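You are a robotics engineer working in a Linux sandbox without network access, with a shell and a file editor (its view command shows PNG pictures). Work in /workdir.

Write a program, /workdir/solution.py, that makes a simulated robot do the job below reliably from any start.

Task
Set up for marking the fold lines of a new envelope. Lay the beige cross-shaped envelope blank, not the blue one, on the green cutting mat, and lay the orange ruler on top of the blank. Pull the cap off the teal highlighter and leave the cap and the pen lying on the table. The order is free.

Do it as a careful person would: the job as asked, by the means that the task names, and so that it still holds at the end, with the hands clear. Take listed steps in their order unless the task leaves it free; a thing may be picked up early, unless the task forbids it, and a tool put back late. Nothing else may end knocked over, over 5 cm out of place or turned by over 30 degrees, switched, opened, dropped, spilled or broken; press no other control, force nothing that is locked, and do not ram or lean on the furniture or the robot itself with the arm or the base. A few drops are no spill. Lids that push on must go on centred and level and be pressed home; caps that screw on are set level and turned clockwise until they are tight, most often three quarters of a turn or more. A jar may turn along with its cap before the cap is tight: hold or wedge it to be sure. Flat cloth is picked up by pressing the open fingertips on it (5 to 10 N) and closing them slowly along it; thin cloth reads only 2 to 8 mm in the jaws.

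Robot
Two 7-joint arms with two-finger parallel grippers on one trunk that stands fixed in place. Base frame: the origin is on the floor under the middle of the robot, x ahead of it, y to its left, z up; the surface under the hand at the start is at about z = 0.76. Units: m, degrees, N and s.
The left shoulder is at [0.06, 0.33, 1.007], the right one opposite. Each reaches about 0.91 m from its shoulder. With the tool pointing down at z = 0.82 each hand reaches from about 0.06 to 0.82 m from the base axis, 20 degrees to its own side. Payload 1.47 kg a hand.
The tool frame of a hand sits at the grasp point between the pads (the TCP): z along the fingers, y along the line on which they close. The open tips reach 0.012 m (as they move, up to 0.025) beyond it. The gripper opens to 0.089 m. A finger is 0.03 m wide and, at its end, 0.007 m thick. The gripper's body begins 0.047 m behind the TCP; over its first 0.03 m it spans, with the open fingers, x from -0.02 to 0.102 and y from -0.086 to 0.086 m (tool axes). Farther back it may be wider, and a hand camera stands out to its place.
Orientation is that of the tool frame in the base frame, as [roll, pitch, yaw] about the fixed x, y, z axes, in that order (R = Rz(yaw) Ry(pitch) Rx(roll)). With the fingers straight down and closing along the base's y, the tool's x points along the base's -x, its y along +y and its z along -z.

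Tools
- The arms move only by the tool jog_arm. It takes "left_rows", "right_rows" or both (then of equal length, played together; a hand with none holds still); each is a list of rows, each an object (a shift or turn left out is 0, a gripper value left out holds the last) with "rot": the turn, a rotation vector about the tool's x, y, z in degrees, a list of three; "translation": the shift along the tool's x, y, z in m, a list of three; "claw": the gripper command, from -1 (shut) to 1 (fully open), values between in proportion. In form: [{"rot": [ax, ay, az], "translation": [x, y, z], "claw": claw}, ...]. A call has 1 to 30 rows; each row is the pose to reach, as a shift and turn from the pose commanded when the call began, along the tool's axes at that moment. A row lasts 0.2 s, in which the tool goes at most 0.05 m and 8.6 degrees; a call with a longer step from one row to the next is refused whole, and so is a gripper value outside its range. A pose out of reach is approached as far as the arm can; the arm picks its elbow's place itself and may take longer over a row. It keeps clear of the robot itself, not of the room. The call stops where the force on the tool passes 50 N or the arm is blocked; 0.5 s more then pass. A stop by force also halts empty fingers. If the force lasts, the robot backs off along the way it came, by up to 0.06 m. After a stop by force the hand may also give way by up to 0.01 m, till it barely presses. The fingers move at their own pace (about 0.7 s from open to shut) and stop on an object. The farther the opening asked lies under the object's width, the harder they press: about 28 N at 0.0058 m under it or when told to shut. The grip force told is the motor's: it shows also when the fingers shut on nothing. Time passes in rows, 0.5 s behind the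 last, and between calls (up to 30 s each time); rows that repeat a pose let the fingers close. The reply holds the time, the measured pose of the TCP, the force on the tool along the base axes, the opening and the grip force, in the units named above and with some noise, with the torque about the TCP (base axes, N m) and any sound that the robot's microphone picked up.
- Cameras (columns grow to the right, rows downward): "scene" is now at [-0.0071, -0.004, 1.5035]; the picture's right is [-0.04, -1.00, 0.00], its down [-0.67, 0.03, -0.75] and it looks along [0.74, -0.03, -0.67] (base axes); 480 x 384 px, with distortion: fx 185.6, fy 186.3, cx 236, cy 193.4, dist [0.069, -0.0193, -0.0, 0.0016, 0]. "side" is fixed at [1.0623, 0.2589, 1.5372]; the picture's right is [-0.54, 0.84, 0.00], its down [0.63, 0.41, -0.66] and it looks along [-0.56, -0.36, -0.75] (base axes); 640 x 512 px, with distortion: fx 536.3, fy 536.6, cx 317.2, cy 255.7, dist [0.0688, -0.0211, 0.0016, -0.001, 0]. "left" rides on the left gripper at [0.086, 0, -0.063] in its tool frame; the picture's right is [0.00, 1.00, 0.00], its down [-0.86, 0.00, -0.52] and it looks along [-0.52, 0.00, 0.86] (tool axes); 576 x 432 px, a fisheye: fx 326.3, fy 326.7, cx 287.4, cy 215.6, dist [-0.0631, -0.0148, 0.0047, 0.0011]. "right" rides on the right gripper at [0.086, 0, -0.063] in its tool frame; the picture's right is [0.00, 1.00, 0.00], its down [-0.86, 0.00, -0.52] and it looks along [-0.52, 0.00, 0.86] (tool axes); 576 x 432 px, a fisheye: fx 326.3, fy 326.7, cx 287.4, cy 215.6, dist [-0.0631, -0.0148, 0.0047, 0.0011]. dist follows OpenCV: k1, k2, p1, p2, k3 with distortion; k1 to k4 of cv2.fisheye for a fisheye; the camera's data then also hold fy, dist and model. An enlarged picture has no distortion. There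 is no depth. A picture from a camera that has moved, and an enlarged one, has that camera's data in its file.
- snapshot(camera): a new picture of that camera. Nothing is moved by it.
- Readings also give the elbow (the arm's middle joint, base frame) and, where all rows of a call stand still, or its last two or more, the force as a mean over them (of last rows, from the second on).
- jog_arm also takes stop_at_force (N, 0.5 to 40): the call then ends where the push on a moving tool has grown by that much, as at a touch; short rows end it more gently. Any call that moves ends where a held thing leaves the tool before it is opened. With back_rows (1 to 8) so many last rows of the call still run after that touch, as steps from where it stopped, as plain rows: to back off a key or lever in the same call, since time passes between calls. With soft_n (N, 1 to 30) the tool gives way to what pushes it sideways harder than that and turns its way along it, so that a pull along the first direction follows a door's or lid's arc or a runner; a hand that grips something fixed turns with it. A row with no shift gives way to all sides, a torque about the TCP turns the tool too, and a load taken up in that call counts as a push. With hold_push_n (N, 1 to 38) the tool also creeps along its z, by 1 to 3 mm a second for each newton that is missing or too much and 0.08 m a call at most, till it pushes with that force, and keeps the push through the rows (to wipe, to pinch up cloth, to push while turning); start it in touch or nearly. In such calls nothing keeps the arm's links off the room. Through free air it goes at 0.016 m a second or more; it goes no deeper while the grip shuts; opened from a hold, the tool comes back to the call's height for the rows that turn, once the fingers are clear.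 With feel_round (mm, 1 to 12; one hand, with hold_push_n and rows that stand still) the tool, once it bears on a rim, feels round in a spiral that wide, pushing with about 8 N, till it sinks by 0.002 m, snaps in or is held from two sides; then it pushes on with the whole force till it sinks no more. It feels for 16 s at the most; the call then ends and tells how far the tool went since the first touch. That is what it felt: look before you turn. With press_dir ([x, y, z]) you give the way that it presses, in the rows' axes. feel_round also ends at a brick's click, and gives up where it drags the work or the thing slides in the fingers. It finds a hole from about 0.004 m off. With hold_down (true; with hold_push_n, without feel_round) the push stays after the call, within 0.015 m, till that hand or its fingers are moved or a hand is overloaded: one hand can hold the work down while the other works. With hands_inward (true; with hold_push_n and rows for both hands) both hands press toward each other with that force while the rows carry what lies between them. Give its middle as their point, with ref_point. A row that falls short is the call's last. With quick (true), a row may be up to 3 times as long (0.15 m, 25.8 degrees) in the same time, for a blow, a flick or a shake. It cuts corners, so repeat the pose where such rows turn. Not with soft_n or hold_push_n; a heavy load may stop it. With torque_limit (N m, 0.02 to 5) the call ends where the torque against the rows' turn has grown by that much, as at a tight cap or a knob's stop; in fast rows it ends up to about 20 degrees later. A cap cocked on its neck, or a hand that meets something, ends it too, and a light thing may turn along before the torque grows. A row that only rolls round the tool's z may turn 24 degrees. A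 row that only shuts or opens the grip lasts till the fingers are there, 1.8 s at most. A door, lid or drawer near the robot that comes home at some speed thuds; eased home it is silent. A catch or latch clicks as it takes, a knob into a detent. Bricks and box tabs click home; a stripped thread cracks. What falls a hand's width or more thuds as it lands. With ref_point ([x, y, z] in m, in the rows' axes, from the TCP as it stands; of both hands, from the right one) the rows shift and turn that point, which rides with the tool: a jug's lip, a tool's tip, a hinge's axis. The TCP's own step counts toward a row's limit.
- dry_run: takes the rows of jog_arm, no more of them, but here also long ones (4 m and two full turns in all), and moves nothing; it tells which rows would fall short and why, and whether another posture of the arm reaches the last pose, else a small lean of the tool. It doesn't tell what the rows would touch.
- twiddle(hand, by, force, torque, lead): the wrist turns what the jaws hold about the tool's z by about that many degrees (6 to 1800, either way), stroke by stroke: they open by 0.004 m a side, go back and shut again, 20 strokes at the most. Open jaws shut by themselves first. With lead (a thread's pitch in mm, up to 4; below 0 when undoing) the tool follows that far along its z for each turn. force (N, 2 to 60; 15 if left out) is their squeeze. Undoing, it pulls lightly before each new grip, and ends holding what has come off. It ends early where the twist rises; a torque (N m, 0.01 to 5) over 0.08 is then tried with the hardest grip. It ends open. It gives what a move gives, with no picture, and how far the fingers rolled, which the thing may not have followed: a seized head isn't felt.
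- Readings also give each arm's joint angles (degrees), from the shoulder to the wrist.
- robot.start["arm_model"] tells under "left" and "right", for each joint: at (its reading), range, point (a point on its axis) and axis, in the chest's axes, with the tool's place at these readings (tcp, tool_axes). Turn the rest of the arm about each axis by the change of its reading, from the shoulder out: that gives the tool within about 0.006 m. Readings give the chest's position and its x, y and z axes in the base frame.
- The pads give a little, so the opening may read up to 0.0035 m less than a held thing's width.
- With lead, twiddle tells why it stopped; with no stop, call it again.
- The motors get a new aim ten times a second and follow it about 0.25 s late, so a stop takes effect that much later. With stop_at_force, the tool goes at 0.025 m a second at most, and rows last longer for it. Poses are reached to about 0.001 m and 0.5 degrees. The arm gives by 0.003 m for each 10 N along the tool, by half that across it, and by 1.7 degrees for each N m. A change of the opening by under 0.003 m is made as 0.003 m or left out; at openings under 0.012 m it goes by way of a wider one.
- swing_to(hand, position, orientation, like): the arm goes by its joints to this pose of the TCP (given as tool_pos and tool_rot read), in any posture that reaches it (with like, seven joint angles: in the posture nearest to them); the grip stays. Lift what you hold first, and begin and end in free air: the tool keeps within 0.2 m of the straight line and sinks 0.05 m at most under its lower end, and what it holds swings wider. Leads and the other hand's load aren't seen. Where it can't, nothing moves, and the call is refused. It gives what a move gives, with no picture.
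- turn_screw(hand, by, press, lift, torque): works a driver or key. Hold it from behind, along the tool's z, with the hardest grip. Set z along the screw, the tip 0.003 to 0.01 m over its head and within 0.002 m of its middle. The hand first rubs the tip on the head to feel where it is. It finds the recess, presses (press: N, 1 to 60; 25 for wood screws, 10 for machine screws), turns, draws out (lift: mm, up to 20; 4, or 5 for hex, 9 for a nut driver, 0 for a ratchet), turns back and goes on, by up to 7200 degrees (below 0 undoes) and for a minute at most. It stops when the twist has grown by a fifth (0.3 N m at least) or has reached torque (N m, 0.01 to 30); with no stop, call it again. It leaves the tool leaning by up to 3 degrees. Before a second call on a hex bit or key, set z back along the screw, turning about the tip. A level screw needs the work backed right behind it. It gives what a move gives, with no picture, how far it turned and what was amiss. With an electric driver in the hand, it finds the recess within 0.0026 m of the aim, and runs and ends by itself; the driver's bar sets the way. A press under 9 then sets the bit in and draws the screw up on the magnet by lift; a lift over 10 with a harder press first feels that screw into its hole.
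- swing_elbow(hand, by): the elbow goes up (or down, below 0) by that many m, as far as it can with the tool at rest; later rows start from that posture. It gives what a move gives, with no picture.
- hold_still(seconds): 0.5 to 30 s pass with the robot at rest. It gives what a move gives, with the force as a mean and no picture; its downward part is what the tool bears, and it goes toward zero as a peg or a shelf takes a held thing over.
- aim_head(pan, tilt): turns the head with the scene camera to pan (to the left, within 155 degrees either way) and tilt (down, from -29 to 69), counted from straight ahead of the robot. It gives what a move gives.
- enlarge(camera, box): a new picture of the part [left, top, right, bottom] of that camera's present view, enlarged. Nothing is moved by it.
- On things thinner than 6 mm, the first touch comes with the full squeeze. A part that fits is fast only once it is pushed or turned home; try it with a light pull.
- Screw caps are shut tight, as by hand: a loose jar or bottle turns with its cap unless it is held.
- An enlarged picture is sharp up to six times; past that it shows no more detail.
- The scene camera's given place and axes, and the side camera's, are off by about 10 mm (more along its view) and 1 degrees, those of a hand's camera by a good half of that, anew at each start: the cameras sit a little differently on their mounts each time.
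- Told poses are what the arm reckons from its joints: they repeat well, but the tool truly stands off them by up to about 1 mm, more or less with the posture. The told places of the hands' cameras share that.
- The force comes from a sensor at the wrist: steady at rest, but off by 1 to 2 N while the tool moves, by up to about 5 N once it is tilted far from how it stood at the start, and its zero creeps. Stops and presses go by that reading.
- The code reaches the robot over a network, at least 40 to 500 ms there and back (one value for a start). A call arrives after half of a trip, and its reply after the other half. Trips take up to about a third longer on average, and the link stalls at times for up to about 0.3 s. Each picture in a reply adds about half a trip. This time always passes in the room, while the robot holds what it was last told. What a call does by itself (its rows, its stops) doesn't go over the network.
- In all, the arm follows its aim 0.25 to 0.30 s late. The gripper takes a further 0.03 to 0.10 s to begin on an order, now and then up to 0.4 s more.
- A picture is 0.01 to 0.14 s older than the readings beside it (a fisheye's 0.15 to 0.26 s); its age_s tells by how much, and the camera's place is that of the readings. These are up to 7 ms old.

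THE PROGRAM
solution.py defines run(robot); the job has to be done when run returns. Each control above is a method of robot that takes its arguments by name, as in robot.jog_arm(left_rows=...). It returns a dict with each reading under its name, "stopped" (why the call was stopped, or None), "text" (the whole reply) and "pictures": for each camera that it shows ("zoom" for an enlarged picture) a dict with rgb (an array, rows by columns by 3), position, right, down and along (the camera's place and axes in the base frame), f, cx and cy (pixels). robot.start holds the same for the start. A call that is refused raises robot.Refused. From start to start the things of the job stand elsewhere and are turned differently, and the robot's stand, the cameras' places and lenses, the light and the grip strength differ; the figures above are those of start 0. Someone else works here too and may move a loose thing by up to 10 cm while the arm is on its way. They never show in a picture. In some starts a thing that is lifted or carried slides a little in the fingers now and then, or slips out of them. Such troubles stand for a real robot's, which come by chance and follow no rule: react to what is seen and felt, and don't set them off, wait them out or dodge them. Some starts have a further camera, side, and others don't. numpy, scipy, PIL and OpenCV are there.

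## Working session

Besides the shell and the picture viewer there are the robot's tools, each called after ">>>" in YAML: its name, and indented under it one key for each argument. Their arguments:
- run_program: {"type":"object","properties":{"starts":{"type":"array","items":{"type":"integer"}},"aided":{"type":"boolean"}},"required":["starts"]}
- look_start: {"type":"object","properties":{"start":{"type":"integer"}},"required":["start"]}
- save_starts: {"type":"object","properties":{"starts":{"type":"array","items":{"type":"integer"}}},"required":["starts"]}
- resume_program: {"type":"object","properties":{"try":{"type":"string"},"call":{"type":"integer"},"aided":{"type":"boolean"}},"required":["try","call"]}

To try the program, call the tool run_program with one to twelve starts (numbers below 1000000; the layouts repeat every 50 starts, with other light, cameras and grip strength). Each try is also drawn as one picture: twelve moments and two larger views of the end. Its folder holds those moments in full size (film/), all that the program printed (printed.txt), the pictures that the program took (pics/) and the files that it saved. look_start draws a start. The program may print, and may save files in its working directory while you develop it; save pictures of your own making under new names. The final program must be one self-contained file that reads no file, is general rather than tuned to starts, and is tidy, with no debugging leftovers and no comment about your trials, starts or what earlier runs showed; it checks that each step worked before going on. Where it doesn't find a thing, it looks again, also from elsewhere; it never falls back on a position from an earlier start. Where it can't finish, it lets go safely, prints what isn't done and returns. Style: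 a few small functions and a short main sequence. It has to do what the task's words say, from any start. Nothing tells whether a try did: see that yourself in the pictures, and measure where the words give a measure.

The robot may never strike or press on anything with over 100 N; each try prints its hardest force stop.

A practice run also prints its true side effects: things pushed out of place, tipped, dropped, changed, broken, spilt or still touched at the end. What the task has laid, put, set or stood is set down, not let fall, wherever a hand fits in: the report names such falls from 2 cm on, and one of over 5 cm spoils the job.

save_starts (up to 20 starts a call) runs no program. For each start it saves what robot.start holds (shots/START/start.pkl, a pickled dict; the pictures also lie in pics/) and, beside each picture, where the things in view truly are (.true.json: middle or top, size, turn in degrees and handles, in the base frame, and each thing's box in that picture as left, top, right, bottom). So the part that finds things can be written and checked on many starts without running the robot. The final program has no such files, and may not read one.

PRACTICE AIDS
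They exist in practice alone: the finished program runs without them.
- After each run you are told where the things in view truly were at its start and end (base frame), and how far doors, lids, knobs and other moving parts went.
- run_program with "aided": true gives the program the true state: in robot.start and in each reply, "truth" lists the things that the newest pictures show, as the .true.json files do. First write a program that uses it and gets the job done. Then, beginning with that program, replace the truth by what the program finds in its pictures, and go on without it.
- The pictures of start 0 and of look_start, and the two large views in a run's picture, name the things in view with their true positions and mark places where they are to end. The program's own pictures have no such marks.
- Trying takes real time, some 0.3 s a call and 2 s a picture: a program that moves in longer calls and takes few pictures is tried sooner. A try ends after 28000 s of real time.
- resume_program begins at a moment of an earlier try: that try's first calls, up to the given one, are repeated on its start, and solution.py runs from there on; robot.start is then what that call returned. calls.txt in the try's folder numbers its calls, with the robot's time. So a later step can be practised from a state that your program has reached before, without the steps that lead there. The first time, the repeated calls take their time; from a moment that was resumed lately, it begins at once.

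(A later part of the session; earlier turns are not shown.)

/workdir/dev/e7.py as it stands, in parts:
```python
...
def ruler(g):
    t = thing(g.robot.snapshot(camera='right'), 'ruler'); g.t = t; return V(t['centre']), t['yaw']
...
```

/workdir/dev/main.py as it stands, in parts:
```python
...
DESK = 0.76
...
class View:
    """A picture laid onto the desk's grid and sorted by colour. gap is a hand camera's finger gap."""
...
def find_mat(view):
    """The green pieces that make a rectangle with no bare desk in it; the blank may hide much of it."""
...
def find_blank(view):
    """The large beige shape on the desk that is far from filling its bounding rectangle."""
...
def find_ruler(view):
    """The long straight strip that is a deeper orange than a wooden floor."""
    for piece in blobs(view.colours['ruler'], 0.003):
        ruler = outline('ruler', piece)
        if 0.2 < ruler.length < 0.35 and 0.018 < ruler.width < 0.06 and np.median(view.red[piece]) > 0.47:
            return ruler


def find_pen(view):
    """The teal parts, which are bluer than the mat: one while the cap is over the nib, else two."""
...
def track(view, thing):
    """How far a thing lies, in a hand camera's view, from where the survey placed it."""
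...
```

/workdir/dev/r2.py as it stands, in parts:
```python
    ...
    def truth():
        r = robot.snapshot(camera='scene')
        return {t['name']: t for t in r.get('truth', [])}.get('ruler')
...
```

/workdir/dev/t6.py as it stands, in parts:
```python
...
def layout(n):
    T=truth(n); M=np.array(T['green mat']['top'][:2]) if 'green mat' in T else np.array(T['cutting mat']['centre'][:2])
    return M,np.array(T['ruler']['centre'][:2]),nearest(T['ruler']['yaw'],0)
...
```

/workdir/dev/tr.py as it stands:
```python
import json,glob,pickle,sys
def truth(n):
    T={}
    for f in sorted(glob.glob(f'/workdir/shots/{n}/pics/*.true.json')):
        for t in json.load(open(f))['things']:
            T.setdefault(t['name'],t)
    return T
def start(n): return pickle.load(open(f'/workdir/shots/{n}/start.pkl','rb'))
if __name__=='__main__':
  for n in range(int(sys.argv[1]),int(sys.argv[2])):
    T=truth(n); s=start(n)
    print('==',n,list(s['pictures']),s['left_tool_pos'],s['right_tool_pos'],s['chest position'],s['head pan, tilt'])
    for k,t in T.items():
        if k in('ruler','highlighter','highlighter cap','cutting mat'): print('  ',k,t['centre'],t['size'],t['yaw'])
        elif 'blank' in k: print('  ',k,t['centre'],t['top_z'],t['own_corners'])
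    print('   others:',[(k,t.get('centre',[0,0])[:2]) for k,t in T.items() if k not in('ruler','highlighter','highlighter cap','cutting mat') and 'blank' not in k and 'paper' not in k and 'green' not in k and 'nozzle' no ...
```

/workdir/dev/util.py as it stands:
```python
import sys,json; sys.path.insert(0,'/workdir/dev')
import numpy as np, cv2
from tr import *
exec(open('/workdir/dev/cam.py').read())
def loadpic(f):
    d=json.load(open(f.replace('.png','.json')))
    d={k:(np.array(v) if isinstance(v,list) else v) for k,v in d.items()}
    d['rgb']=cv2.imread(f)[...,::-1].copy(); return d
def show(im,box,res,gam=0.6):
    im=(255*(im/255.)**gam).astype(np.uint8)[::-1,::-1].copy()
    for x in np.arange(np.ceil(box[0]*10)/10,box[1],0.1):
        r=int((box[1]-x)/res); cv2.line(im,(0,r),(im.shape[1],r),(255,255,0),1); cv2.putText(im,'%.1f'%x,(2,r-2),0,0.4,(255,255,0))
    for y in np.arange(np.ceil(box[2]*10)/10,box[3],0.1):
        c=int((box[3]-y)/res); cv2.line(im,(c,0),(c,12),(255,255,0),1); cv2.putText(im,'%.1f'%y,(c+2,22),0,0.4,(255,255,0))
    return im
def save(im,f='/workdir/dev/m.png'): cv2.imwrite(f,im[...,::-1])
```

```bash
cd /workdir; python dev/t6.py 300 2>&1 | cut -c1-200 | tail -60
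```

```text
0 0.06 ['rake-r o0.00 y-177 l-45', 'carry-r o0.00 y-88 l-40']
4 0.15 ['carry-l o0.00 y127 l-40 AT']
5 0.15 ['rake-r o0.03 y-177 l-45', 'carry-l o0.00 y93 l-40']
6 0.024 ['carry-r o0.00 y-185 l-40']
7 0.026 ['carry-r o0.00 y-186 l-40']
11 0.144 ['carry-r o0.00 y-128 l-40 AT']
13 0.066 ['rake-r o-0.02 y-197 l-45', 'carry-r o0.00 y-107 l-40']
19 0.133 ['carry-r o0.00 y-141 l-40 AT']
21 0.03 ['carry-r o0.02 y-166 l-20']
22 0.082 ['carry-r o0.00 y-108 l-20']
23 0.132 ['drag-r o-0.03 y-195 l-40', 'carry-r o0.00 y-194 l-40']
24 0.022 ['drag-r o-0.09 y-179 l-40', 'carry-r o0.00 y-180 l-40']
25 0.085 ['carry-r o-0.01 y-92 l-20']
27 0.253 ['carry-l o0.00 y133 l-40 AT']
29 0.138 ['carry-r o0.00 y-172 l-40 AT']
30 0.162 ['carry-r o0.00 y-128 l-40 AT']
31 0.126 ['carry-r o0.00 y-145 l-40 AT']
32 0.162 ['carry-l o0.00 y124 l-40 AT']
34 0.06 ['rake-r o-0.00 y-184 l-35', 'carry-r o0.00 y-93 l-40']
36 0.221 ['drag-l o-0.06 y104 l-40', 'carry-l o0.00 y104 l-40']
37 0.186 ['carry-l o0.00 y124 l-40 AT']
21 moved (0.022, ['drag-r o-0.13 y-169 l-52', 'carry-r o0.00 y-170 l-40'])
[0.45 0.05] [ 0.44 -0.01] -87 0.209 ['rake-l o-0.12 y183 l-55', 'rake-l o0.00 y183 l-35', 'carry-l o0.00 y93 l-40']
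[0.5 0. ] [ 0.38 -0.15] -88 0.073 ['rake-r o0.00 y-178 l-55', 'rake-r o0.00 y-178 l-35', 'carry-r o0.00 y-88 l-20']
[0.5  0.05] [ 0.26 -0.24] -5 0.011 ['carry-r o-0.01 y-185 l-40']
[0.5 0. ] [ 0.41 -0.05] -88 0.065 ['rake-r o0.14 y-178 l-55', 'rake-r o0.00 y-178 l-35', 'carry-r o0.00 y-88 l-40']
[0.45 0.05] [ 0.45 -0.18] 20 0.011 ['drag-r o-0.04 y-160 l-52', 'carry-r o0.00 y-159 l-40']
[0.45 0.1 ] [ 0.41 -0.22] 21 -0.007 ['carry-r o-0.02 y-158 l-40']
[0.5  0.05] [ 0.28 -0.19] -53 0.11 ['drag-l o-0.06 y127 l-40', 'drag-l o-0.03 y127 l-40', 'carry-l o-0.02 y127 l-40 AT']
[0.5  0.05] [ 0.27 -0.24] -5 0.007 ['carry-r o-0.01 y-184 l-40']
[0.5  0.05] [ 0.4  -0.25] -5 0.01 ['drag-r o-0.13 y-185 l-40', 'carry-r o0.00 y-185 l-40']
[0.5  0.05] [ 0.41 -0.26] -5 0.005 ['drag-r o-0.13 y-185 l-40', 'carry-r o0.00 y-185 l-40']
[0.5 0. ] [ 0.41 -0.03] -88 0.089 ['rake-r o0.12 y-178 l-55', 'rake-r o0.00 y-178 l-35', 'carry-r o0.00 y-88 l-40 AT']
[0.45 0.05] [ 0.3  -0.22] 17 0.011 ['drag-r o-0.06 y-162 l-40', 'carry-r o0.00 y-162 l-40']
[0.4 0.1] [ 0.3  -0.23] 14 0.009 ['drag-r o-0.06 y-166 l-40', 'carry-r o0.00 y-166 l-40']
[0.45 0.05] [ 0.41 -0.1 ] -87 0.088 ['rake-r o0.06 y-177 l-55', 'drag-l o-0.07 y93 l-40', 'carry-l o0.00 y93 l-40']
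[0.5  0.05] [ 0.31 -0.17] -53 0.115 ['drag-l o-0.03 y127 l-52', 'drag-l o-0.03 y127 l-40', 'carry-l o0.00 y127 l-40 AT']
[0.5 0. ] [ 0.41 -0.1 ] -88 0.057 ['rake-r o0.06 y-178 l-55', 'rake-r o0.00 y-178 l-35', 'carry-r o0.00 y-88 l-40']
[0.5 0. ] [ 0.37 -0.15] -88 0.071 ['rake-r o0.00 y-177 l-55', 'rake-r o0.00 y-178 l-35', 'carry-r o0.00 y-88 l-20']
[0.45 0.1 ] [ 0.4  -0.23] 21 -0.004 ['carry-r o0.00 y-158 l-40']
[0.5 0. ] [ 0.4  -0.07] -88 0.078 ['rake-r o0.06 y-178 l-55', 'rake-r o0.00 y-177 l-35', 'carry-r o0.00 y-88 l-40 AT']
Counter({'c': 178, 'dc': 73, 'rc': 39, 'rrc': 7, 'ddc': 2, 'rdc': 1})
```

```bash
cd /workdir; cat dev/vis.py | head -30; for s in 227 228; do ls runs/044_start$s/pics | grep png | sed -n 5,10p | tr '\n' ' '; echo; done; cat > dev/t9.py <<'E'
import sys,glob; sys.path.insert(0,'/workdir/dev')
from vis import *
for d in sys.argv[1:]:
    fs=sorted(glob.glob(d+'/pics/*.png'))[3:]
    fs=[f for f in fs if not f.split('/')[-1].startswith('000')]
    v=View(loadpic(fs[0])); mat,blank=find_mat(v),find_blank(v)
    out=[]
    for f,t in zip(fs[1:4],(mat,blank,blank)):
        if 'zoom' in f: break
        try: out.append(np.round(track(View(loadpic(f),0.08),t)*1000).astype(int).tolist())
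        except Setback as e: out.append(str(e))
    print(d[-3:],np.round(mat.centre,3),np.round(blank.centre,3),round(blank.length,3),round(blank.width,3),out)
E
python dev/t9.py runs/042_* runs/043_* runs/044_*
```

```text
import sys,glob,time; sys.path.insert(0,'/workdir/dev')
from util import loadpic, save
from tr import *
from main import *
def paint(pic,v,things=(),clutter=None):
    c,r=project(pic,np.dstack([GRID,np.full(GRID.shape[:2],DESK)]))
    im=cv2.remap(pic['rgb'],c,r,cv2.INTER_LINEAR); im=(255*(im/255.)**.7*.6).astype(np.uint8)
    if clutter is not None: im[clutter]=(200,0,200)
    for k,col in (('mat',(0,160,0)),('ruler',(255,120,0)),('blank',(200,200,120))): im[v.colours[k]]=col
    for t in things:
        if t: im[morph(t.mask,cv2.MORPH_GRADIENT,.006)]={'mat':(255,255,255),'blank':(0,0,255),'ruler':(255,0,0),'pen':(0,255,255)}[t.kind]
    return np.ascontiguousarray(im[::-1,::-1])
def tile(ims,cols,scale):
    ims=[cv2.resize(i,None,fx=scale,fy=scale,interpolation=cv2.INTER_AREA) for i in ims]
    while len(ims)%cols: ims.append(ims[0]*0)
    save(np.vstack([np.hstack(ims[i:i+cols]) for i in range(0,len(ims),cols)]))
if __name__=='__main__':
    ims=[]
    for n in range(int(sys.argv[2]),int(sys.argv[3])):
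        pic=start(n)['pictures'].get(sys.argv[1])
        v=View(pic,0.0887 if sys.argv[1]!='scene' else None)
        th=[find_mat(v),find_blank(v),find_ruler(v)]+(find_pen(v) or [])
        im=paint(pic,v,th); cv2.putText(im,str(n),(5,40),0,1.4,(255,255,255),3); ims.append(im)
    tile(ims,5,.42)
007_zoom.png 009_left.png 013_left.png 020_zoom.png 023_left.png 026_left.png 
006_zoom.png 009_left.png 012_left.png 020_zoom.png 023_left.png 026_left.png 
201 [0.448 0.06 ] [0.456 0.331] 0.323 0.231 [[4, -16], [4, -24], [6, -18]]
202 [0.444 0.094] [0.455 0.357] 0.312 0.222 [[18, -6], [0, -2], [2, -8]]
203 [ 0.45  -0.008] [0.458 0.256] 0.314 0.223 [[26, -2], [2, -2], [2, -22]]
204 [0.515 0.053] [0.526 0.317] 0.316 0.227 [[-16, 2], [-18, -4], [-16, 0]]
205 [0.435 0.052] [0.444 0.323] 0.318 0.228 [[20, 2], [18, -6], [16, -2]]
206 [0.491 0.051] [0.5   0.319] 0.316 0.226 [[16, 4], [12, -2], [12, -4]]
207 [0.456 0.114] [0.47  0.379] 0.315 0.228 [[-4, -14], [-10, -16], [-10, -16]]
208 [0.398 0.006] [0.41 0.27] 0.313 0.224 [[6, 2], [6, -4], [6, -2]]
209 [0.515 0.13 ] [0.527 0.4  ] 0.32 0.231 [[-22, -22], [-22, -30], [-18, -28]]
210 [0.392 0.016] [0.398 0.281] 0.314 0.226 [[8, -4], [12, -8], [10, -10]]
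211 [0.391 0.014] [0.395 0.28 ] 0.314 0.224 [[12, -6], [14, -14], [14, -10]]
212 [ 0.453 -0.006] [0.46  0.251] 0.306 0.217 [[-4, 8], [-2, 8], [-2, 8]]
213 [0.451 0.029] [0.462 0.295] 0.319 0.226 [[-12, 18], [-10, 14], [-8, 16]]
214 [0.454 0.056] [0.464 0.324] 0.321 0.23 [[0, 0], [2, -8], [4, -4]]
215 [0.378 0.098] [0.392 0.361] 0.31 0.224 [[22, 2], [16, -4], [16, 2]]
216 [0.449 0.057] [0.46  0.326] 0.319 0.228 [[-4, -4], [-2, -14], [0, -8]]
217 [0.451 0.046] [0.466 0.308] 0.31 0.222 [[2, 12], [-6, 6], [-4, 6]]
218 [0.41  0.041] [0.42  0.305] 0.316 0.222 [[-4, 12], [-2, 10], [-2, 14]]
219 [0.464 0.112] [0.476 0.383] 0.324 0.233 [[2, -18], [-16, -16], [-20, -38]]
220 [0.449 0.086] [0.46  0.348] 0.31 0.22 [[0, 24], [-2, 20], [-2, 22]]
221 [0.446 0.017] [0.459 0.281] 0.312 0.226 [[12, -14], [2, -20], [2, -18]]
222 [0.459 0.045] [0.461 0.311] 0.32 0.223 [[-6, -4], [2, -8], [0, -6]]
223 [0.447 0.006] [0.454 0.266] 0.31 0.22 [[4, -2], [4, -2], [2, -4]]
224 [0.44  0.006] [0.454 0.273] 0.313 0.227 [[2, 6], [2, -4], [2, 0]]
225 [0.455 0.057] [0.463 0.322] 0.315 0.224 [[0, -12], [-2, -18], [0, -10]]
226 [0.398 0.041] [0.406 0.301] 0.309 0.22 [[6, 20], [4, 16], [6, 18]]
227 [ 0.443 -0.011] [0.452 0.241] 0.294 0.213 [[66, 16], [50, 20]]
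228 [0.473 0.026] [0.477 0.306] 0.338 0.239 [[-28, -38], [-16, -48]]
229 [0.486 0.012] [0.494 0.277] 0.313 0.224 [[14, -10], [10, -12], [10, -16]]
230 [0.452 0.105] [0.462 0.374] 0.318 0.229 [[0, 6], [2, -2], [2, 2]]
231 [0.444 0.061] [0.445 0.32 ] 0.307 0.219 [[6, 4], [12, 0], [14, 4]]
232 [0.451 0.116] [0.458 0.381] 0.316 0.223 [[4, -14], [2, -16], [2, -18]]
233 [0.449 0.011] [0.454 0.279] 0.318 0.228 [[2, -8], [4, -14], [4, -12]]
234 [0.423 0.063] [0.435 0.326] 0.308 0.225 [[38, -4], [26, -8], [26, -10]]
```

```bash
cd /workdir; cat > dev/t10.py <<'E'
import sys,glob; sys.path.insert(0,'/workdir/dev')
from vis import *
from t6 import layout
R=[]
for d in sorted(glob.glob('runs/04[234]_*')):
    n=int(d.split('start')[1]); M,c,y=layout(n%50)
    pic=loadpic(sorted(glob.glob(d+'/pics/*zoom.png'))[0]); row=[]
    for k in range(2):
        v=View(pic); mat,blank,ruler,pen=find_mat(v),find_blank(v),find_ruler(v),find_pen(v)[0]
        e=(mat.centre-M)
        row+=[mat.length,mat.width,blank.length,blank.width,ruler.length,pen.length,*(ruler.centre-c-e),*(pen.centre-(M+[-.03,-.23+.0085])-e)]
        sight=np.append(mat.centre,DESK)-pic['position']
        pic={**pic,'position':pic['position']+sight*(1-np.sqrt(.3*.22/(mat.length*mat.width)))}
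    R.append(row)
    if n in(227,228,219,234): print(n,np.round(np.array(row)*1000).astype(int).tolist())
R=np.array(R)*1000
np.set_printoptions(precision=1,suppress=True,linewidth=200)
for k in range(2):
    print('matL matW blL blW ruL penL ruEx ruEy penEx penEy')
    for f in(np.mean,np.std,np.min,np.max): print(f(R[:,10*k:10*k+10],0))
print(truth(0).get('green mat'),truth(0).get('cutting mat'),truth(0)['highlighter'])
print({tuple(truth(n)['green mat']['size']) for n in range(40) if 'green mat' in truth(n)})
E
python dev/t10.py 0
```

```text
219 [308, 224, 324, 233, 328, 122, 3, 0, -3, -4, 302, 220, 317, 228, 320, 118, -1, 2, -1, 1]
227 [278, 210, 294, 213, 292, 118, -21, -1, 6, 8, 296, 224, 312, 226, 311, 124, -6, -1, 3, -5]
228 [322, 235, 338, 239, 330, 129, 13, 2, 4, -14, 300, 219, 315, 223, 308, 121, 0, 7, 6, 2]
234 [290, 218, 308, 225, 307, 116, -12, 2, 2, 2, 296, 222, 315, 229, 314, 118, -7, 1, 1, -2]
matL matW blL blW ruL penL ruEx ruEy penEx penEy
[298.9 220.4 314.7 225.  314.4 119.2  -1.7   1.6   2.5  -1.1]
[7.  4.2 7.  4.9 7.1 3.3 6.7 2.8 2.8 3.7]
[278.  210.  293.9 212.5 292.2 112.  -21.   -4.7  -2.8 -14.1]
[322.5 234.8 337.6 238.9 330.  128.6  13.   10.9  10.    7.5]
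matL matW blL blW ruL penL ruEx ruEy penEx penEy
[299.4 220.7 315.  225.2 314.9 118.9  -1.2   1.5   2.5  -1.3]
[1.6 1.1 1.7 2.5 3.7 2.1 3.8 3.  2.7 1.6]
[296.  218.  310.6 218.1 308.  114.  -11.6  -3.9  -2.3  -5.4]
[302.  224.1 319.  228.9 328.6 124.1   5.    8.8   9.    1.6]
{'name': 'green mat', 'top': [0.5, 0.0, 0.762], 'size': [0.28, 0.2], 'yaw': 0.0} {'name': 'cutting mat', 'centre': [0.5, 0.0, 0.761], 'size': [0.3, 0.222, 0.002], 'yaw': 0.0, 'tilt': 0, 'foot_top_z': [0.76, 0.762], 'box': [68, 19, 309, 287]} {'name': 'highlighter', 'centre': [0.47, -0.23, 0.768], 'size': [0.016, 0.028, 0.1], 'yaw': -89.0, 'tilt': 90, 'foot_top_z': [0.76, 0.776], 'box': [10, 152, 47, 178]}
{(0.28, 0.2)}
```

```bash
cd /workdir && wc -l dev/main.py && cat dev/main.py
```

```text
627 dev/main.py
"""Lay the envelope blank on the cutting mat, the ruler on the blank, and uncap the highlighter.

Each round parks the arms, surveys the desk and does one action for the first step that is still
open. Places are (x, y) in the base frame, heights count from the desk, angles are in degrees.
"""
from collections import Counter, namedtuple
from contextlib import suppress
from itertools import product

import cv2
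import numpy as np
from scipy.spatial.transform import Rotation

DESK = 0.76
SIDES = {'left': 1, 'right': -1}
SHOULDERS = {hand: np.array([0.06, 0.33 * side]) for hand, side in SIDES.items()}
WRIST = 0.247           # from the TCP back to the wrist
REACH = 0.67            # farthest level distance of the wrist from the shoulder
FULL_GAP = 0.0887
PARK_JOINTS = [-27, -28, 0, 137, 0, 70, -27]
HIGH, HOVER, CARRY, LOW = 0.25, 0.10, 0.046, 0.042
TALLEST = 0.21          # the hand keeps aside from other things up to this height
LEANS = {'carry': (-40, -20), 'drag': (-40, -20, -52), 'rake': (-35, -45, -55)}
ATTEMPTS = 8

CELL = 0.002
GRID = np.stack(np.meshgrid(np.arange(0.10, 1.16, CELL), np.arange(-0.70, 0.76, CELL), indexing='ij'), -1)

Thing = namedtuple('Thing', 'kind mask centre yaw length width')
Scene = namedtuple('Scene', 'mat blank ruler pen clutter tall')
Pose = namedtuple('Pose', 'place height yaw lean gap', defaults=[None] * 5)
norm = np.linalg.norm


class Setback(Exception):
    """An action did not go as planned; the desk has to be surveyed again."""


def check(condition, complaint):
    if not condition:
        raise Setback(complaint)


# ---------------------------------------------------------------- geometry

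def heading(yaw):
    return np.array([np.cos(np.radians(yaw)), np.sin(np.radians(yaw))])


def bearing(vector):
    return np.degrees(np.arctan2(vector[1], vector[0]))


def nearest(yaw, wanted, period=180):
    """The angle equivalent to yaw that lies nearest to wanted."""
    return wanted + (yaw - wanted + period / 2) % period - period / 2


def tool_rotation(yaw, lean, roll=0):
    """Fingers down, tips leaning toward the heading yaw, closing across it, camera behind it."""
    return Rotation.from_euler('ZXY', [yaw, roll, 180 - lean], degrees=True)


def wrist_yaw(hand, place, yaw):
    """The winding of a heading that keeps the last joint off its limits."""
    return nearest(yaw, bearing(place - SHOULDERS[hand]) + 180 * SIDES[hand], 360)


def behind(pose, distance):
    """The place under the point that lies a distance back from the TCP along the fingers."""
    return pose.place - distance * np.sin(np.radians(pose.lean)) * heading(pose.yaw)


def inside(thing, margin=0.0):
    """The grid cells within a thing's bounding rectangle."""
    offset = GRID - thing.centre
    return ((np.abs(offset @ heading(thing.yaw)) < thing.length / 2 + margin)
            & (np.abs(offset @ heading(thing.yaw + 90)) < thing.width / 2 + margin))


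def clearance(mask):
    """A function that tells how far the nearest of some places is from the mask."""
    distance = cv2.distanceTransform(np.uint8(~mask), cv2.DIST_L2, 5) * CELL

    def least(places):
        cells = np.clip((np.array(places) - GRID[0, 0]) / CELL, 0, np.array(mask.shape) - 1).astype(int)
        return distance[cells[:, 0], cells[:, 1]].min()
    return least


# ---------------------------------------------------------------- vision

def project(picture, points):
    """Pixel places of base-frame points; far outside the picture where the lens cannot see."""
    offset = points - picture['position']
    x, y, z = (offset @ picture[axis] for axis in ('right', 'down', 'along'))
    k = list(picture.get('dist', [])) + [0.0] * 5
    radius = np.hypot(x, y) + 1e-9
    angle = np.arctan2(radius, z)
    if picture.get('model') == 'fisheye':
        spread = angle * np.polyval([k[3], k[2], k[1], k[0], 1], angle ** 2)
    else:
        tangent = np.tan(np.minimum(angle, 1.0))
        spread = tangent * np.polyval([k[4], k[1], k[0], 1], tangent ** 2)
    column = picture['cx'] + picture['f'] * x * spread / radius
    row = picture['cy'] + picture.get('fy', picture['f']) * y * spread / radius
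    return np.float32(np.where(angle < 0.95, [column, row], -1e4))


class View:
    """A picture laid onto the desk's grid and sorted by colour. gap is a hand camera's finger gap."""

    def __init__(self, picture, gap=None, height=0.002):
        column, row = project(picture, np.dstack([GRID, np.full(GRID.shape[:2], DESK + height)]))
        rows, columns = picture['rgb'].shape[:2]
        self.seen = (column > 1) & (column < columns - 2) & (row > 1) & (row < rows - 2)
        if gap is not None:
            ahead, aside = (row - picture['cy']) / picture['f'], np.abs(column - picture['cx']) / picture['f']
            self.seen &= (ahead < 0.06) | ((ahead < 0.5) & (aside < 4 * gap - 0.03))
        rgb = cv2.remap(cv2.GaussianBlur(np.float32(picture['rgb']), (0, 0), 0.7), column, row, cv2.INTER_LINEAR) + 4
        red, blue = np.log(rgb[..., 0] / rgb[..., 1]), np.log(rgb[..., 2] / rgb[..., 1])
        self.red = red
        level = rgb.max(-1)
        self.bright = self.seen & (rgb[..., 1] > 1.5 * np.median(rgb[self.seen, 1]))
        lit = self.seen & (level > 55) & (level > 0.45 * cv2.dilate(level, np.ones((9, 9))))
        green = self.seen & (red < -0.4) & (blue > -0.6) & (blue < 0.25) & (level > 25)
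        self.teal = green & (blue > (min(np.median(blue[green]) + 0.11, -0.1) if green.any() else 0))
        self.colours = {
            'mat': green,
            'pen': green,
            'ruler': lit & (red > 0.35) & (red + blue < 0.0),
            'blank': lit & (red > 0.0) & (red < 0.35) & (red + blue < -0.03) & (blue > -0.7)}


def morph(mask, operation, size):
    disc = cv2.getStructuringElement(cv2.MORPH_ELLIPSE, (int(size / CELL) | 1,) * 2)
    return cv2.morphologyEx(np.uint8(mask), operation, disc) > 0


def area(mask):
    return mask.sum() * CELL ** 2


def blobs(mask, least_area, closing=0.006, opening=0.01):
    """The cleaned, connected parts of a mask, largest first."""
    mask = morph(morph(mask, cv2.MORPH_CLOSE, closing), cv2.MORPH_OPEN, opening)
    count, labels, stats, _ = cv2.connectedComponentsWithStats(np.uint8(mask))
    large = [i for i in range(1, count) if stats[i, cv2.CC_STAT_AREA] * CELL ** 2 > least_area]
    return sorted((labels == i for i in large), key=area, reverse=True)


def outline(kind, mask):
    """A thing with the rectangle round its mask: the smallest for the mat, else on its main axis."""
    points = GRID[mask]
    if kind == 'mat':
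        _, (first, second), yaw = cv2.minAreaRect(np.float32(points))
        yaw += 90 * (second > first)
    else:
        yaw = bearing(np.linalg.eigh(np.cov(points.T))[1][:, 1])
    axes = np.array([heading(yaw), heading(yaw + 90)])
    low, high = (points @ axes.T).min(0), (points @ axes.T).max(0)
    return Thing(kind, mask, (low + high) / 2 @ axes, nearest(yaw, 0), *(high - low))


def find_mat(view):
    """The green pieces that make a rectangle with no bare desk in it; the blank may hide much of it."""
    mat = None
    for piece in blobs(view.colours['mat'], 4e-4):
        joined = outline('mat', piece | mat.mask if mat else piece)
        if view.teal[piece].mean() < 0.5 and joined.length < 0.33 and joined.width < 0.25:
            mat = joined
    if mat and mat.length > 0.27 and mat.width > 0.19:
        covered = morph(view.colours['mat'] | view.colours['blank'] | view.colours['ruler'], cv2.MORPH_CLOSE, 0.012)
        if covered[inside(mat, -0.008)].mean() > 0.93:
            return mat


def find_blank(view):
    """The large beige shape on the desk that is far from filling its bounding rectangle."""
    beige = view.colours['blank']
    covered = view.colours['ruler'] & morph(beige, cv2.MORPH_CLOSE, 0.05)
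    for piece in blobs(beige | covered, 0.025, closing=0.012, opening=0.04):
        blank = outline('blank', piece)
        filling = area(piece) / (blank.length * blank.width)
        shaped = 0.24 < blank.length < 0.35 and 0.18 < blank.width < 0.27 and 0.45 < filling < 0.72
        if shaped and 0.24 < blank.centre[0] < 0.8:
            return blank


def find_ruler(view):
    """The long straight strip that is a deeper orange than a wooden floor."""
    for piece in blobs(view.colours['ruler'], 0.003):
        ruler = outline('ruler', piece)
        if 0.2 < ruler.length < 0.35 and 0.018 < ruler.width < 0.06 and np.median(view.red[piece]) > 0.47:
            return ruler


def find_pen(view):
    """The teal parts, which are bluer than the mat: one while the cap is over the nib, else two."""
    parts = [outline('pen', piece) for piece in blobs(view.teal, 4e-4, closing=0.008, opening=0.012)]
    parts = [part for part in parts if part.length < 0.16 and 0.015 < part.width < 0.05]
    parts = [part for part in parts if norm(part.centre - parts[0].centre) < 0.22]
    if len(parts) > 1:
        whole = outline('pen', parts[0].mask | parts[1].mask)
        if whole.length < 0.16 and whole.width < 0.045:
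            parts = [whole]
    if parts and parts[0].length > (0.055 if len(parts) > 1 else 0.1):
        return parts


def find_clutter(view, things):
    """Masks of all other things, and of those that may stand tall: neither small nor plain like paper."""
    others = view.bright.copy()
    for thing in filter(None, things):
        others &= ~inside(thing, 0.008)
    clutter, tall = np.zeros_like(others), np.zeros_like(others)
    for piece in blobs(others, 2e-4, closing=0.012, opening=0.012):
        clutter |= piece
        if area(piece) > 0.006 and view.red[piece].std() > 0.04:
            tall |= piece
    return clutter, tall


def track(view, thing):
    """How far a thing lies, in a hand camera's view, from where the survey placed it."""
    evidence = view.seen * np.where(view.colours[thing.kind], 1, -1)
    for cover in {'mat': ['blank', 'ruler'], 'blank': ['ruler']}.get(thing.kind, []):
        evidence[view.colours[cover]] = 0
    reach = int(0.12 / CELL)
    rim = morph(thing.mask, cv2.MORPH_DILATE, 0.024)
    left, top, wide, tall = cv2.boundingRect(np.uint8(rim))
    model = np.float32(2 * thing.mask - 1 * rim)[top:top + tall, left:left + wide]
    window = np.pad(np.float32(evidence), reach)[top:top + tall + 2 * reach, left:left + wide + 2 * reach]
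    score = cv2.GaussianBlur(cv2.matchTemplate(window, model, cv2.TM_CCORR), (0, 0), 2)
    steps = np.moveaxis(np.indices(score.shape), 0, -1) - reach
    i, j = np.unravel_index(np.argmax(score - 0.05 * (steps ** 2).sum(-1)), score.shape)
    found = window[i:i + tall, j:j + wide][model > 0]
    check(area(found > 0) > max(5e-4, area(found < 0)), f'the {thing.kind} is not under the hand')
    return steps[i, j] * CELL


# ---------------------------------------------------------------- the robot

class Bot:
    """Both arms and the cameras. A Pose field that is None keeps its present value."""

    def __init__(self, robot):
        self.robot, self.reading = robot, robot.start
        self.turns = dict.fromkeys(SIDES, (0.0, 0.0))       # the yaw and lean last aimed at
        self.free_force = dict.fromkeys(SIDES, 0.0)
        self.head_errors = []                               # as measured by the hands' cameras
        self.head_offset = np.zeros(2)                      # the correction used in this round

    def read(self, hand, name):
        return np.array(self.reading[f'{hand}_{name}'])

    def place(self, hand):
        return self.read(hand, 'tool_pos')[:2]

    def height(self, hand):
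        return self.read(hand, 'tool_pos')[2] - DESK

    def rotation(self, hand):
        return Rotation.from_euler('xyz', self.read(hand, 'tool_rot'), degrees=True)

    def state(self, hand):
        """The measured x, y, height, yaw, lean and roll."""
        yaw, roll, pitch = (self.rotation(hand) * tool_rotation(0, 0)).as_euler('ZXY', degrees=True)
        return np.array([*self.place(hand), self.height(hand), nearest(yaw, self.turns[hand][0], 360), -pitch, roll])

    def row(self, hand, state, gap):
        """The jog row that leads to a state."""
        back = self.rotation(hand).inv()
        row = {'translation': back.apply(state[:3] + [0, 0, DESK] - self.read(hand, 'tool_pos')).tolist(),
               'rot': (back * tool_rotation(*state[3:])).as_rotvec(degrees=True).tolist()}
        if gap is not None:
            row['claw'] = 2 * gap / FULL_GAP - 1
        return row

    def jog(self, paths, goals, **options):
        """Play the hands' paths of states in one call; return what went wrong, if anything."""
        rows = {f'{hand}_rows': [self.row(hand, state, goals[hand].gap) for state in path] for hand, path in paths.items()}
        try:
            self.reading = self.robot.jog_arm(**rows, **options)
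        except self.robot.Refused as refusal:
            return str(refusal)
        trouble = self.reading['stopped']
        for hand, path in paths.items():
            self.turns[hand] = tuple(path[-1, 3:5])
            miss = self.state(hand) - path[-1]
            if norm(miss[:2]) > 0.012 or norm(miss[3:]) > 3:
                self.turns[hand] = tuple(self.state(hand)[3:5])
                trouble = trouble or 'an arm fell short'
        return trouble

    def move(self, goals, step=0.04, turn=7.0, wait=0, may_stop=False, **options):
        """Move hands along straight lines to their Poses, at most step and turn in a row."""
        spans = {}
        for hand, goal in goals.items():
            kept = (self.place(hand), self.height(hand), *self.turns[hand])
            spans[hand] = np.hstack([old if new is None else new for old, new in zip(kept, goal)] + [0]) - self.state(hand)
        count = 1 + int(max(max(norm(span[:3]) / step, norm(span[3:]) / turn) for span in spans.values()))
        shares = np.minimum(np.arange(1, count + wait + 1) / count, 1)
        paths = {hand: self.state(hand) + np.outer(shares, span) for hand, span in spans.items()}
        for first in range(0, len(shares), 22):
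            trouble = self.jog({hand: path[first:first + 22] for hand, path in paths.items()}, goals, **options)
            if trouble:
                return check(may_stop, trouble)

    def go(self, hand, *pose, gap=None, **options):
        self.move({hand: Pose(*pose, gap=gap)}, **options)

    def lift(self, hand, by, **options):
        self.go(hand, None, self.height(hand) + by, **options)

    def press(self, hand, force, *pose, **options):
        """Move while the fingertips push down with a force."""
        down = self.rotation(hand).inv().apply([0, 0, -1]).tolist()
        self.go(hand, *pose, hold_push_n=max(1.0, force + self.free_force[hand]), press_dir=down, **options)

    def touch(self, hand):
        self.free_force[hand] = float(self.read(hand, 'force')[2])
        self.go(hand, None, 0.008, step=0.004, stop_at_force=2, may_stop=True)

    def grips(self, hand):
        return self.read(hand, 'finger_force') > 3 and self.read(hand, 'opening') > 0.01

    def hand_view(self, hand, height=0.002):
        picture = self.robot.snapshot(camera=hand)['pictures'][hand]
        return View(picture, self.read(hand, 'opening'), height)

    def head_view(self):
        picture = self.robot.enlarge(camera='scene', box=[100, 90, 380, 290])['pictures']['zoom']
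        return View({**picture, 'position': picture['position'] + np.append(self.head_offset, 0)})

    def locate(self, hands, thing):
        """How far the hands' cameras see a thing off its surveyed place."""
        height = 0.008 if thing.kind == 'pen' else 0.002
        shift = np.mean([track(self.hand_view(hand, height), thing) for hand in hands], axis=0)
        self.head_errors.append(self.head_offset + shift)
        return shift

    def land(self, thing, goals):
        """Set the fingertips down at Poses planned for a thing; return how far off the plan it lay."""
        for height in (HIGH, HOVER):
            self.move({hand: goal._replace(place=behind(goal, 0.05), height=height) for hand, goal in goals.items()})
        shift = self.locate(goals, thing)
        check(norm(shift) < 0.045, f'the {thing.kind} has moved')
        self.move({hand: Pose(goal.place + shift, LOW) for hand, goal in goals.items()}, step=0.02)
        for hand in goals:
            self.touch(hand)
            check(0.012 < self.height(hand) < 0.037, f'the fingers did not land by the {thing.kind}')
        return shift

    def confirm(self, hand, thing, shift):
        check(norm(self.locate([hand], thing) - shift) < 0.03, f'the {thing.kind} has moved')

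    def let_go(self, hands):
        """Set down what the hands hold, open them and raise them."""
        for hand in hands:
            if self.grips(hand) and self.height(hand) > 0.033:
                self.touch(hand)
        self.move({hand: Pose(height=self.height(hand) + 0.001, gap=max(0.044, min(self.read(hand, 'opening'), FULL_GAP)))
                   for hand in hands}, may_stop=True)
        self.move({hand: Pose(height=HIGH) for hand in hands}, step=0.03, may_stop=True)

    def park(self):
        """Let go and take both arms out of the head's view, elbows up."""
        low = [hand for hand in SIDES if self.height(hand) < HIGH - 0.05]
        if low:
            self.let_go(low)
        self.move({hand: Pose((0.36, 0.48 * side), HIGH, 180 * side, 0) for hand, side in SIDES.items()}, may_stop=True)
        for (hand, side), height in product(SIDES.items(), (HIGH, HIGH, HIGH + 0.05, HIGH + 0.1)):
            if np.abs(self.read(hand, 'joint angles') - PARK_JOINTS).max() > 25:
                with suppress(self.robot.Refused):
                    self.reading = self.robot.swing_to(hand=hand, position=[0.36, 0.48 * side, DESK + height],
                                                       orientation=[180, 0, 0], like=PARK_JOINTS)
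                    self.turns[hand] = (180.0 * side, 0.0)

    def views(self):
        """Views of the desk from one place after another, the best first."""
        if self.head_errors:
            self.head_offset = np.median(self.head_errors, axis=0)
        for pan, tilt in ((0, 52), (-20, 50), (20, 50), (0, 64)):
            self.robot.aim_head(pan=pan, tilt=tilt)
            yield self.head_view()
        for hand, side in SIDES.items():
            self.go(hand, (0.45, 0.15 * side), 0.42, 180 * side, -35, gap=FULL_GAP, may_stop=True)
            view = self.hand_view(hand)
            self.park()
            yield view


def survey(bot):
    """Find the things of the job, looking from elsewhere for any that is missing."""
    bot.park()
    found, overview = [None] * 4, None
    for view in bot.views():
        overview = overview or view
        found = [old or find(view) for old, find in zip(found, (find_mat, find_blank, find_ruler, find_pen))]
        if all(found):
            break
    return Scene(*found, *find_clutter(overview, found[:3] + (found[3] or [])))


# ---------------------------------------------------------------- the blank

def blank_done(scene):
    if not (scene.mat and scene.blank):
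        return False
    slack = 2.5 if ruler_done(scene) else 1
    return (norm(scene.blank.centre - scene.mat.centre) < 0.012 * slack
            and abs(nearest(scene.blank.yaw - scene.mat.yaw, 0)) < 6 * slack)


def panel(blank):
    """The middle of the panel where the blank's flaps cross."""
    depth = cv2.distanceTransform(np.uint8(blank.mask), cv2.DIST_L2, 5)
    return GRID[depth > depth.max() - 1].mean(0)


def carried(place, blank, centre, yaw):
    """Where a place on the blank comes to lie when the blank has this centre and yaw."""
    offset = place - blank.centre
    return centre + norm(offset) * heading(bearing(offset) + yaw - blank.yaw)


def climb_mat(bot, hand, blank, mat, outward):
    """Slide the blank up to the mat, bow it so that its flap clears the edge, and push it on."""
    yaw = nearest(blank.yaw + 90, outward)
    place = panel(blank) + 0.02 * heading(yaw)
    yaw = wrist_yaw(hand, place, yaw)
    outward = nearest(outward, yaw)
    bot.go(hand, place, HIGH, yaw, -30, gap=0.08)
    centre = mat.centre + bot.locate([hand], mat)
    bot.confirm(hand, blank, bot.land(blank, {hand: Pose(place, None, yaw, 0, 0.08)}))
    centre += ((mat.width + blank.width) / 2 + 0.02) * heading(outward) - 0.03 * heading(mat.yaw)
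    start = carried(place, blank, centre, blank.yaw + outward - yaw)
    bot.press(hand, 4, start, None, outward, step=0.01, turn=3)
    bot.press(hand, 8, wait=1)
    bot.press(hand, 8, gap=0.076, wait=1)
    bot.press(hand, 8, start - 0.05 * heading(outward), step=0.01)
    bot.press(hand, 4, gap=0.08, wait=1)
    bot.robot.aim_head(pan=0, tilt=52)
    if area(bot.head_view().colours['blank'] & inside(mat, -0.005)) < 3e-4:
        bot.press(hand, 4, start, step=0.01)
        raise Setback('the blank caught on the edge of the mat')
    bot.press(hand, 4, start - 0.115 * heading(outward), step=0.008)


def centre_blank(bot, hand, blank, mat, outward):
    """Draw the blank to the mat's middle by the side flap that lies farther on the mat."""
    yaw = nearest(blank.yaw + 90, outward)
    place = panel(blank) - 0.07 * heading(yaw)
    yaw = wrist_yaw(hand, place, yaw)
    turn = nearest(mat.yaw - blank.yaw, 0)
    shift = bot.land(blank, {hand: Pose(place, None, yaw, 0, 0.044)})
    bot.confirm(hand, blank, shift)
    bot.press(hand, 3, carried(place, blank, mat.centre, blank.yaw + turn) + shift, None, yaw + turn, step=0.01, turn=3)


def lay_blank(bot, scene, attempt):
    blank, mat = scene.blank, scene.mat
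    check(blank and mat, 'the blank or the mat was not found')
    hand = 'left' if blank.centre[1] > mat.centre[1] - 0.06 else 'right'
    outward = nearest(mat.yaw + 90, bearing(blank.centre - mat.centre))
    flap = panel(blank) - 0.07 * heading(nearest(blank.yaw + 90, outward))
    on_mat = clearance(~inside(mat))([flap]) > 0.025
    (centre_blank if on_mat else climb_mat)(bot, hand, blank, mat, outward)


# ---------------------------------------------------------------- the ruler

def ruler_done(scene):
    """The ruler's middle is near the blank's, and most of its length lies on the blank."""
    ruler, blank = scene.ruler, scene.blank
    if not (ruler and blank):
        return False
    return norm(ruler.centre - blank.centre) < 0.04 and area(ruler.mask & blank.mask) > 0.55 * area(ruler.mask)


def at_mat(ruler, blank):
    """Whether the ruler reaches up to the laid blank and its mat, and so might slide under them."""
    return (inside(ruler) & inside(blank, 0.03)).any()


def crowding(room, pose):
    """How far the fingers, camera, links, body or wrist of a leaning hand would be short of room."""
    sin, cos = np.sin(np.radians(-pose.lean)), np.cos(np.radians(-pose.lean))
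    parts = [(0, 0.01), (0.06 * sin - 0.07 * cos, 0), (0.065 * sin, 0.045), (0.12 * sin, 0.03)]
    parts += [(back, 0.015) for back in np.linspace(0.12 * sin, TALLEST * sin / cos, 5)]
    rim = np.vstack([parts, np.multiply(parts, (1, -1))]) @ [heading(pose.yaw), heading(pose.yaw + 90)]
    return max(0.065 - room(pose.place + rim), 0)


def plan_ruler(scene):
    """The best way to the ruler that is in reach and off the clutter: (way, hand, Pose).

    The ways: carry it by its middle, drag it nearer by another part (held there, it would droop
    onto the desk), or rake it nearer from its far edge.
    """
    ruler, floor_room, hand_room, options = scene.ruler, clearance(scene.clutter), clearance(scene.tall), []
    for hand, turn, offset in product(SIDES, (0, 90, 180, 270), np.arange(-9, 10) * 0.015):
        way = 'rake' if turn % 180 else 'carry' if abs(offset) < 0.02 else 'drag'
        yaw = ruler.yaw + turn
        place = ruler.centre + offset * heading(ruler.yaw) - 0.025 * (way == 'rake') * heading(yaw)
        facing = abs(nearest(yaw - bearing(SHOULDERS[hand] - place), 0, 360))
        for rank, lean in enumerate(LEANS[way]):
            pose = Pose(place, None, wrist_yaw(hand, place, yaw), lean, 0.066)
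            reach = norm(behind(pose, WRIST) - SHOULDERS[hand])
            if 0.25 < reach < REACH + 0.025 and facing < 125:
                cost = (20 * crowding(hand_room, pose) + 5 * max(0.055 - floor_room([place]), 0)
                        + (3 if reach > REACH else 0.1) * reach
                        + abs(offset) + 0.02 * rank + {'carry': 0, 'drag': 0.05, 'rake': 0.15}[way])
                options.append((cost, way, hand, pose))
    return min(options, key=lambda option: option[0])[1:] if options else (None, None, None)


def needed_pull(scene, direction):
    """The shift in a direction, short of the mat, after which the ruler can be carried by its middle."""
    for distance in np.arange(0.02, 0.13, 0.02):
        moved = scene.ruler._replace(centre=scene.ruler.centre + distance * heading(direction))
        if at_mat(moved, scene.blank):
            return distance * heading(direction)
        if plan_ruler(scene._replace(ruler=moved))[0] == 'carry':
            break
    return (distance + 0.02) * heading(direction)


def pinch_ruler(bot, hand, on_paper):
    """Take the ruler by its thin edges. The grip must be light, or the pads ride up its bevels."""
    for gap in np.linspace(0.066, 0.0315, 9 if on_paper else 5)[1:]:
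        bot.press(hand, 3, gap=gap, wait=2, may_stop=True)
        if on_paper:
            bot.lift(hand, 0.005)
            bot.touch(hand)
    for force, gap in [(12, 0.027), (12, 0.027), (7, 0.0273), (12, 0.0267)] * 2:
        bot.press(hand, force, gap=0.0315, wait=3, may_stop=True)
        bot.press(hand, force, gap=gap, wait=1, may_stop=True)
        if bot.grips(hand):
            bot.lift(hand, 0.012, step=0.005, may_stop=True)
            if bot.grips(hand):
                return
            bot.go(hand, gap=0.035)
            bot.touch(hand)
    raise Setback('the fingers found no hold on the ruler')


def carry_ruler(bot, hand, scene, offset, shift):
    """Bring the ruler, held at an offset from its middle, low over the blank and in line with it."""
    ruler, blank = scene.ruler, scene.blank
    if at_mat(ruler, blank) and norm(ruler.centre - blank.centre) > blank.width / 2:
        bot.go(hand, bot.place(hand) + 0.03 * heading(bearing(ruler.centre - blank.centre)), step=0.008)
    yaw = nearest(blank.yaw, 180 * SIDES[hand])
    goal = blank.centre + offset * heading(yaw)
    off_pen = 0.04 * heading(bearing(blank.centre - scene.pen[0].centre)) if scene.pen else 0
    bot.go(hand, None, CARRY, step=0.005)
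    bot.go(hand, goal + shift + off_pen, CARRY, step=0.02)
    check(bot.grips(hand), 'the ruler slipped out')
    bot.go(hand, goal + shift, None, yaw, turn=4)
    bot.go(hand, goal + bot.locate([hand], blank), step=0.01)


def lay_ruler(bot, scene, attempt):
    ruler, blank = scene.ruler, scene.blank
    check(ruler and blank, 'the ruler or the blank was not found')
    way, hand, pose = plan_ruler(scene)
    check(way, 'the ruler is out of reach')
    shift = bot.land(ruler, {hand: pose})
    if way == 'rake':
        return bot.press(hand, 3.5, bot.place(hand) + 0.02 * heading(pose.yaw) + needed_pull(scene, pose.yaw), step=0.012)
    bot.confirm(hand, ruler, shift)
    pinch_ruler(bot, hand, clearance(blank.mask)([pose.place]) < 0.045)
    if way == 'carry':
        carry_ruler(bot, hand, scene, (pose.place - ruler.centre) @ heading(pose.yaw), shift)
    else:
        bot.go(hand, bot.place(hand) + needed_pull(scene, bearing(blank.centre - ruler.centre)), step=0.015)
    check(bot.grips(hand), 'the ruler slipped out')
    bot.touch(hand)


# ---------------------------------------------------------------- the highlighter

def cap_done(scene):
    return bool(scene.pen) and len(scene.pen) > 1


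def pull_cap(bot, scene, attempt):
    """Grip the highlighter at both ends where it lies and draw one hand away along the desk."""
    check(scene.pen, 'the highlighter was not found')
    pen = scene.pen[0]
    yaw = nearest(pen.yaw, 90)
    depth = (0.011, 0.018, 0.004)[attempt % 3]
    outward = {hand: side * heading(yaw) for hand, side in SIDES.items()}
    places = {hand: pen.centre + (pen.length / 2 - depth) * outward[hand] for hand in SIDES}
    bot.land(pen, {hand: Pose(places[hand], None, wrist_yaw(hand, places[hand], bearing(-outward[hand])), 20, 0.062)
                   for hand in SIDES})
    bot.move({hand: Pose(height=bot.height(hand) + 0.004) for hand in SIDES})
    bot.move({hand: Pose(gap=0.0) for hand in SIDES})
    check(all(map(bot.grips, SIDES)), 'a hand missed the highlighter')
    room = clearance(scene.clutter | (inside(scene.mat) if scene.mat else False))
    puller = max(SIDES, key=lambda hand: room([places[hand] + 0.08 * outward[hand]]))
    bot.go(puller, bot.place(puller) + 0.08 * outward[puller], step=0.003)
    check(all(map(bot.grips, SIDES)), 'the highlighter slipped out')


# ---------------------------------------------------------------- the job

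STEPS = {'laying the blank on the mat': (blank_done, lay_blank),
         'laying the ruler on the blank': (ruler_done, lay_ruler),
         'pulling the cap off the highlighter': (cap_done, pull_cap)}


def run(robot):
    bot, attempts = Bot(robot), Counter()
    while True:
        scene = survey(bot)
        undone = [name for name, (done, _) in STEPS.items() if not done(scene)]
        name = next((name for name in undone if attempts[name] < ATTEMPTS), None)
        if name is None:
            print('Not done: ' + '; '.join(undone) if undone else 'All done.')
            return
        try:
            STEPS[name][1](bot, scene, attempts[name])
        except Setback as reason:
            print(f'Setback while {name}: {reason}')
        attempts[name] += 1
```

```bash
cd /workdir && cat dev/t10.py; ls; ls dev; diff dev/main.py solution.py && echo same
```

```text
import sys,glob; sys.path.insert(0,'/workdir/dev')
from vis import *
from t6 import layout
R=[]
for d in sorted(glob.glob('runs/04[234]_*')):
    n=int(d.split('start')[1]); M,c,y=layout(n%50)
    pic=loadpic(sorted(glob.glob(d+'/pics/*zoom.png'))[0]); row=[]
    for k in range(2):
        v=View(pic); mat,blank,ruler,pen=find_mat(v),find_blank(v),find_ruler(v),find_pen(v)[0]
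        e=(mat.centre-M)
        row+=[mat.length,mat.width,blank.length,blank.width,ruler.length,pen.length,*(ruler.centre-c-e),*(pen.centre-(M+[-.03,-.23+.0085])-e)]
        sight=np.append(mat.centre,DESK)-pic['position']
        pic={**pic,'position':pic['position']+sight*(1-np.sqrt(.3*.22/(mat.length*mat.width)))}
    R.append(row)
    if n in(227,228,219,234): print(n,np.round(np.array(row)*1000).astype(int).tolist())
R=np.array(R)*1000
np.set_printoptions(precision=1,suppress=True,linewidth=200)
for k in range(2):
    print('matL matW blL blW ruL penL ruEx ruEy penEx penEy')
    for f in(np.mean,np.std,np.min,np.max): print(f(R[:,10*k:10*k+10],0))
print(truth(0).get('green mat'),truth(0).get('cutting mat'),truth(0)['highlighter'])
print({tuple(truth(n)['green mat']['size']) for n in range(40) if 'green mat' in truth(n)})
dev
pics
runs
shots
solution.py
start0
cam.py
col.py
col2.py
dbg.py
e1.py
e10.py
e11.py
e12.py
e13.py
e14.py
e2.py
e3.py
e4.py
e5.py
e6.py
e7.py
e8.py
e9.py
ends.sh
lay.py
lib.py
m.png
m1.png
m2.png
main.py
main_v1.py
main_v2.py
main_v3.py
main_v4.py
main_v5.py
main_v6.py
mont.py
r1.py
r2.py
reach.py
t1.py
t10.py
t2.py
t3.py
t4.py
t5.py
t6.py
t7.py
t8.py
t9.py
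tr.py
util.py
vis.py
same
```

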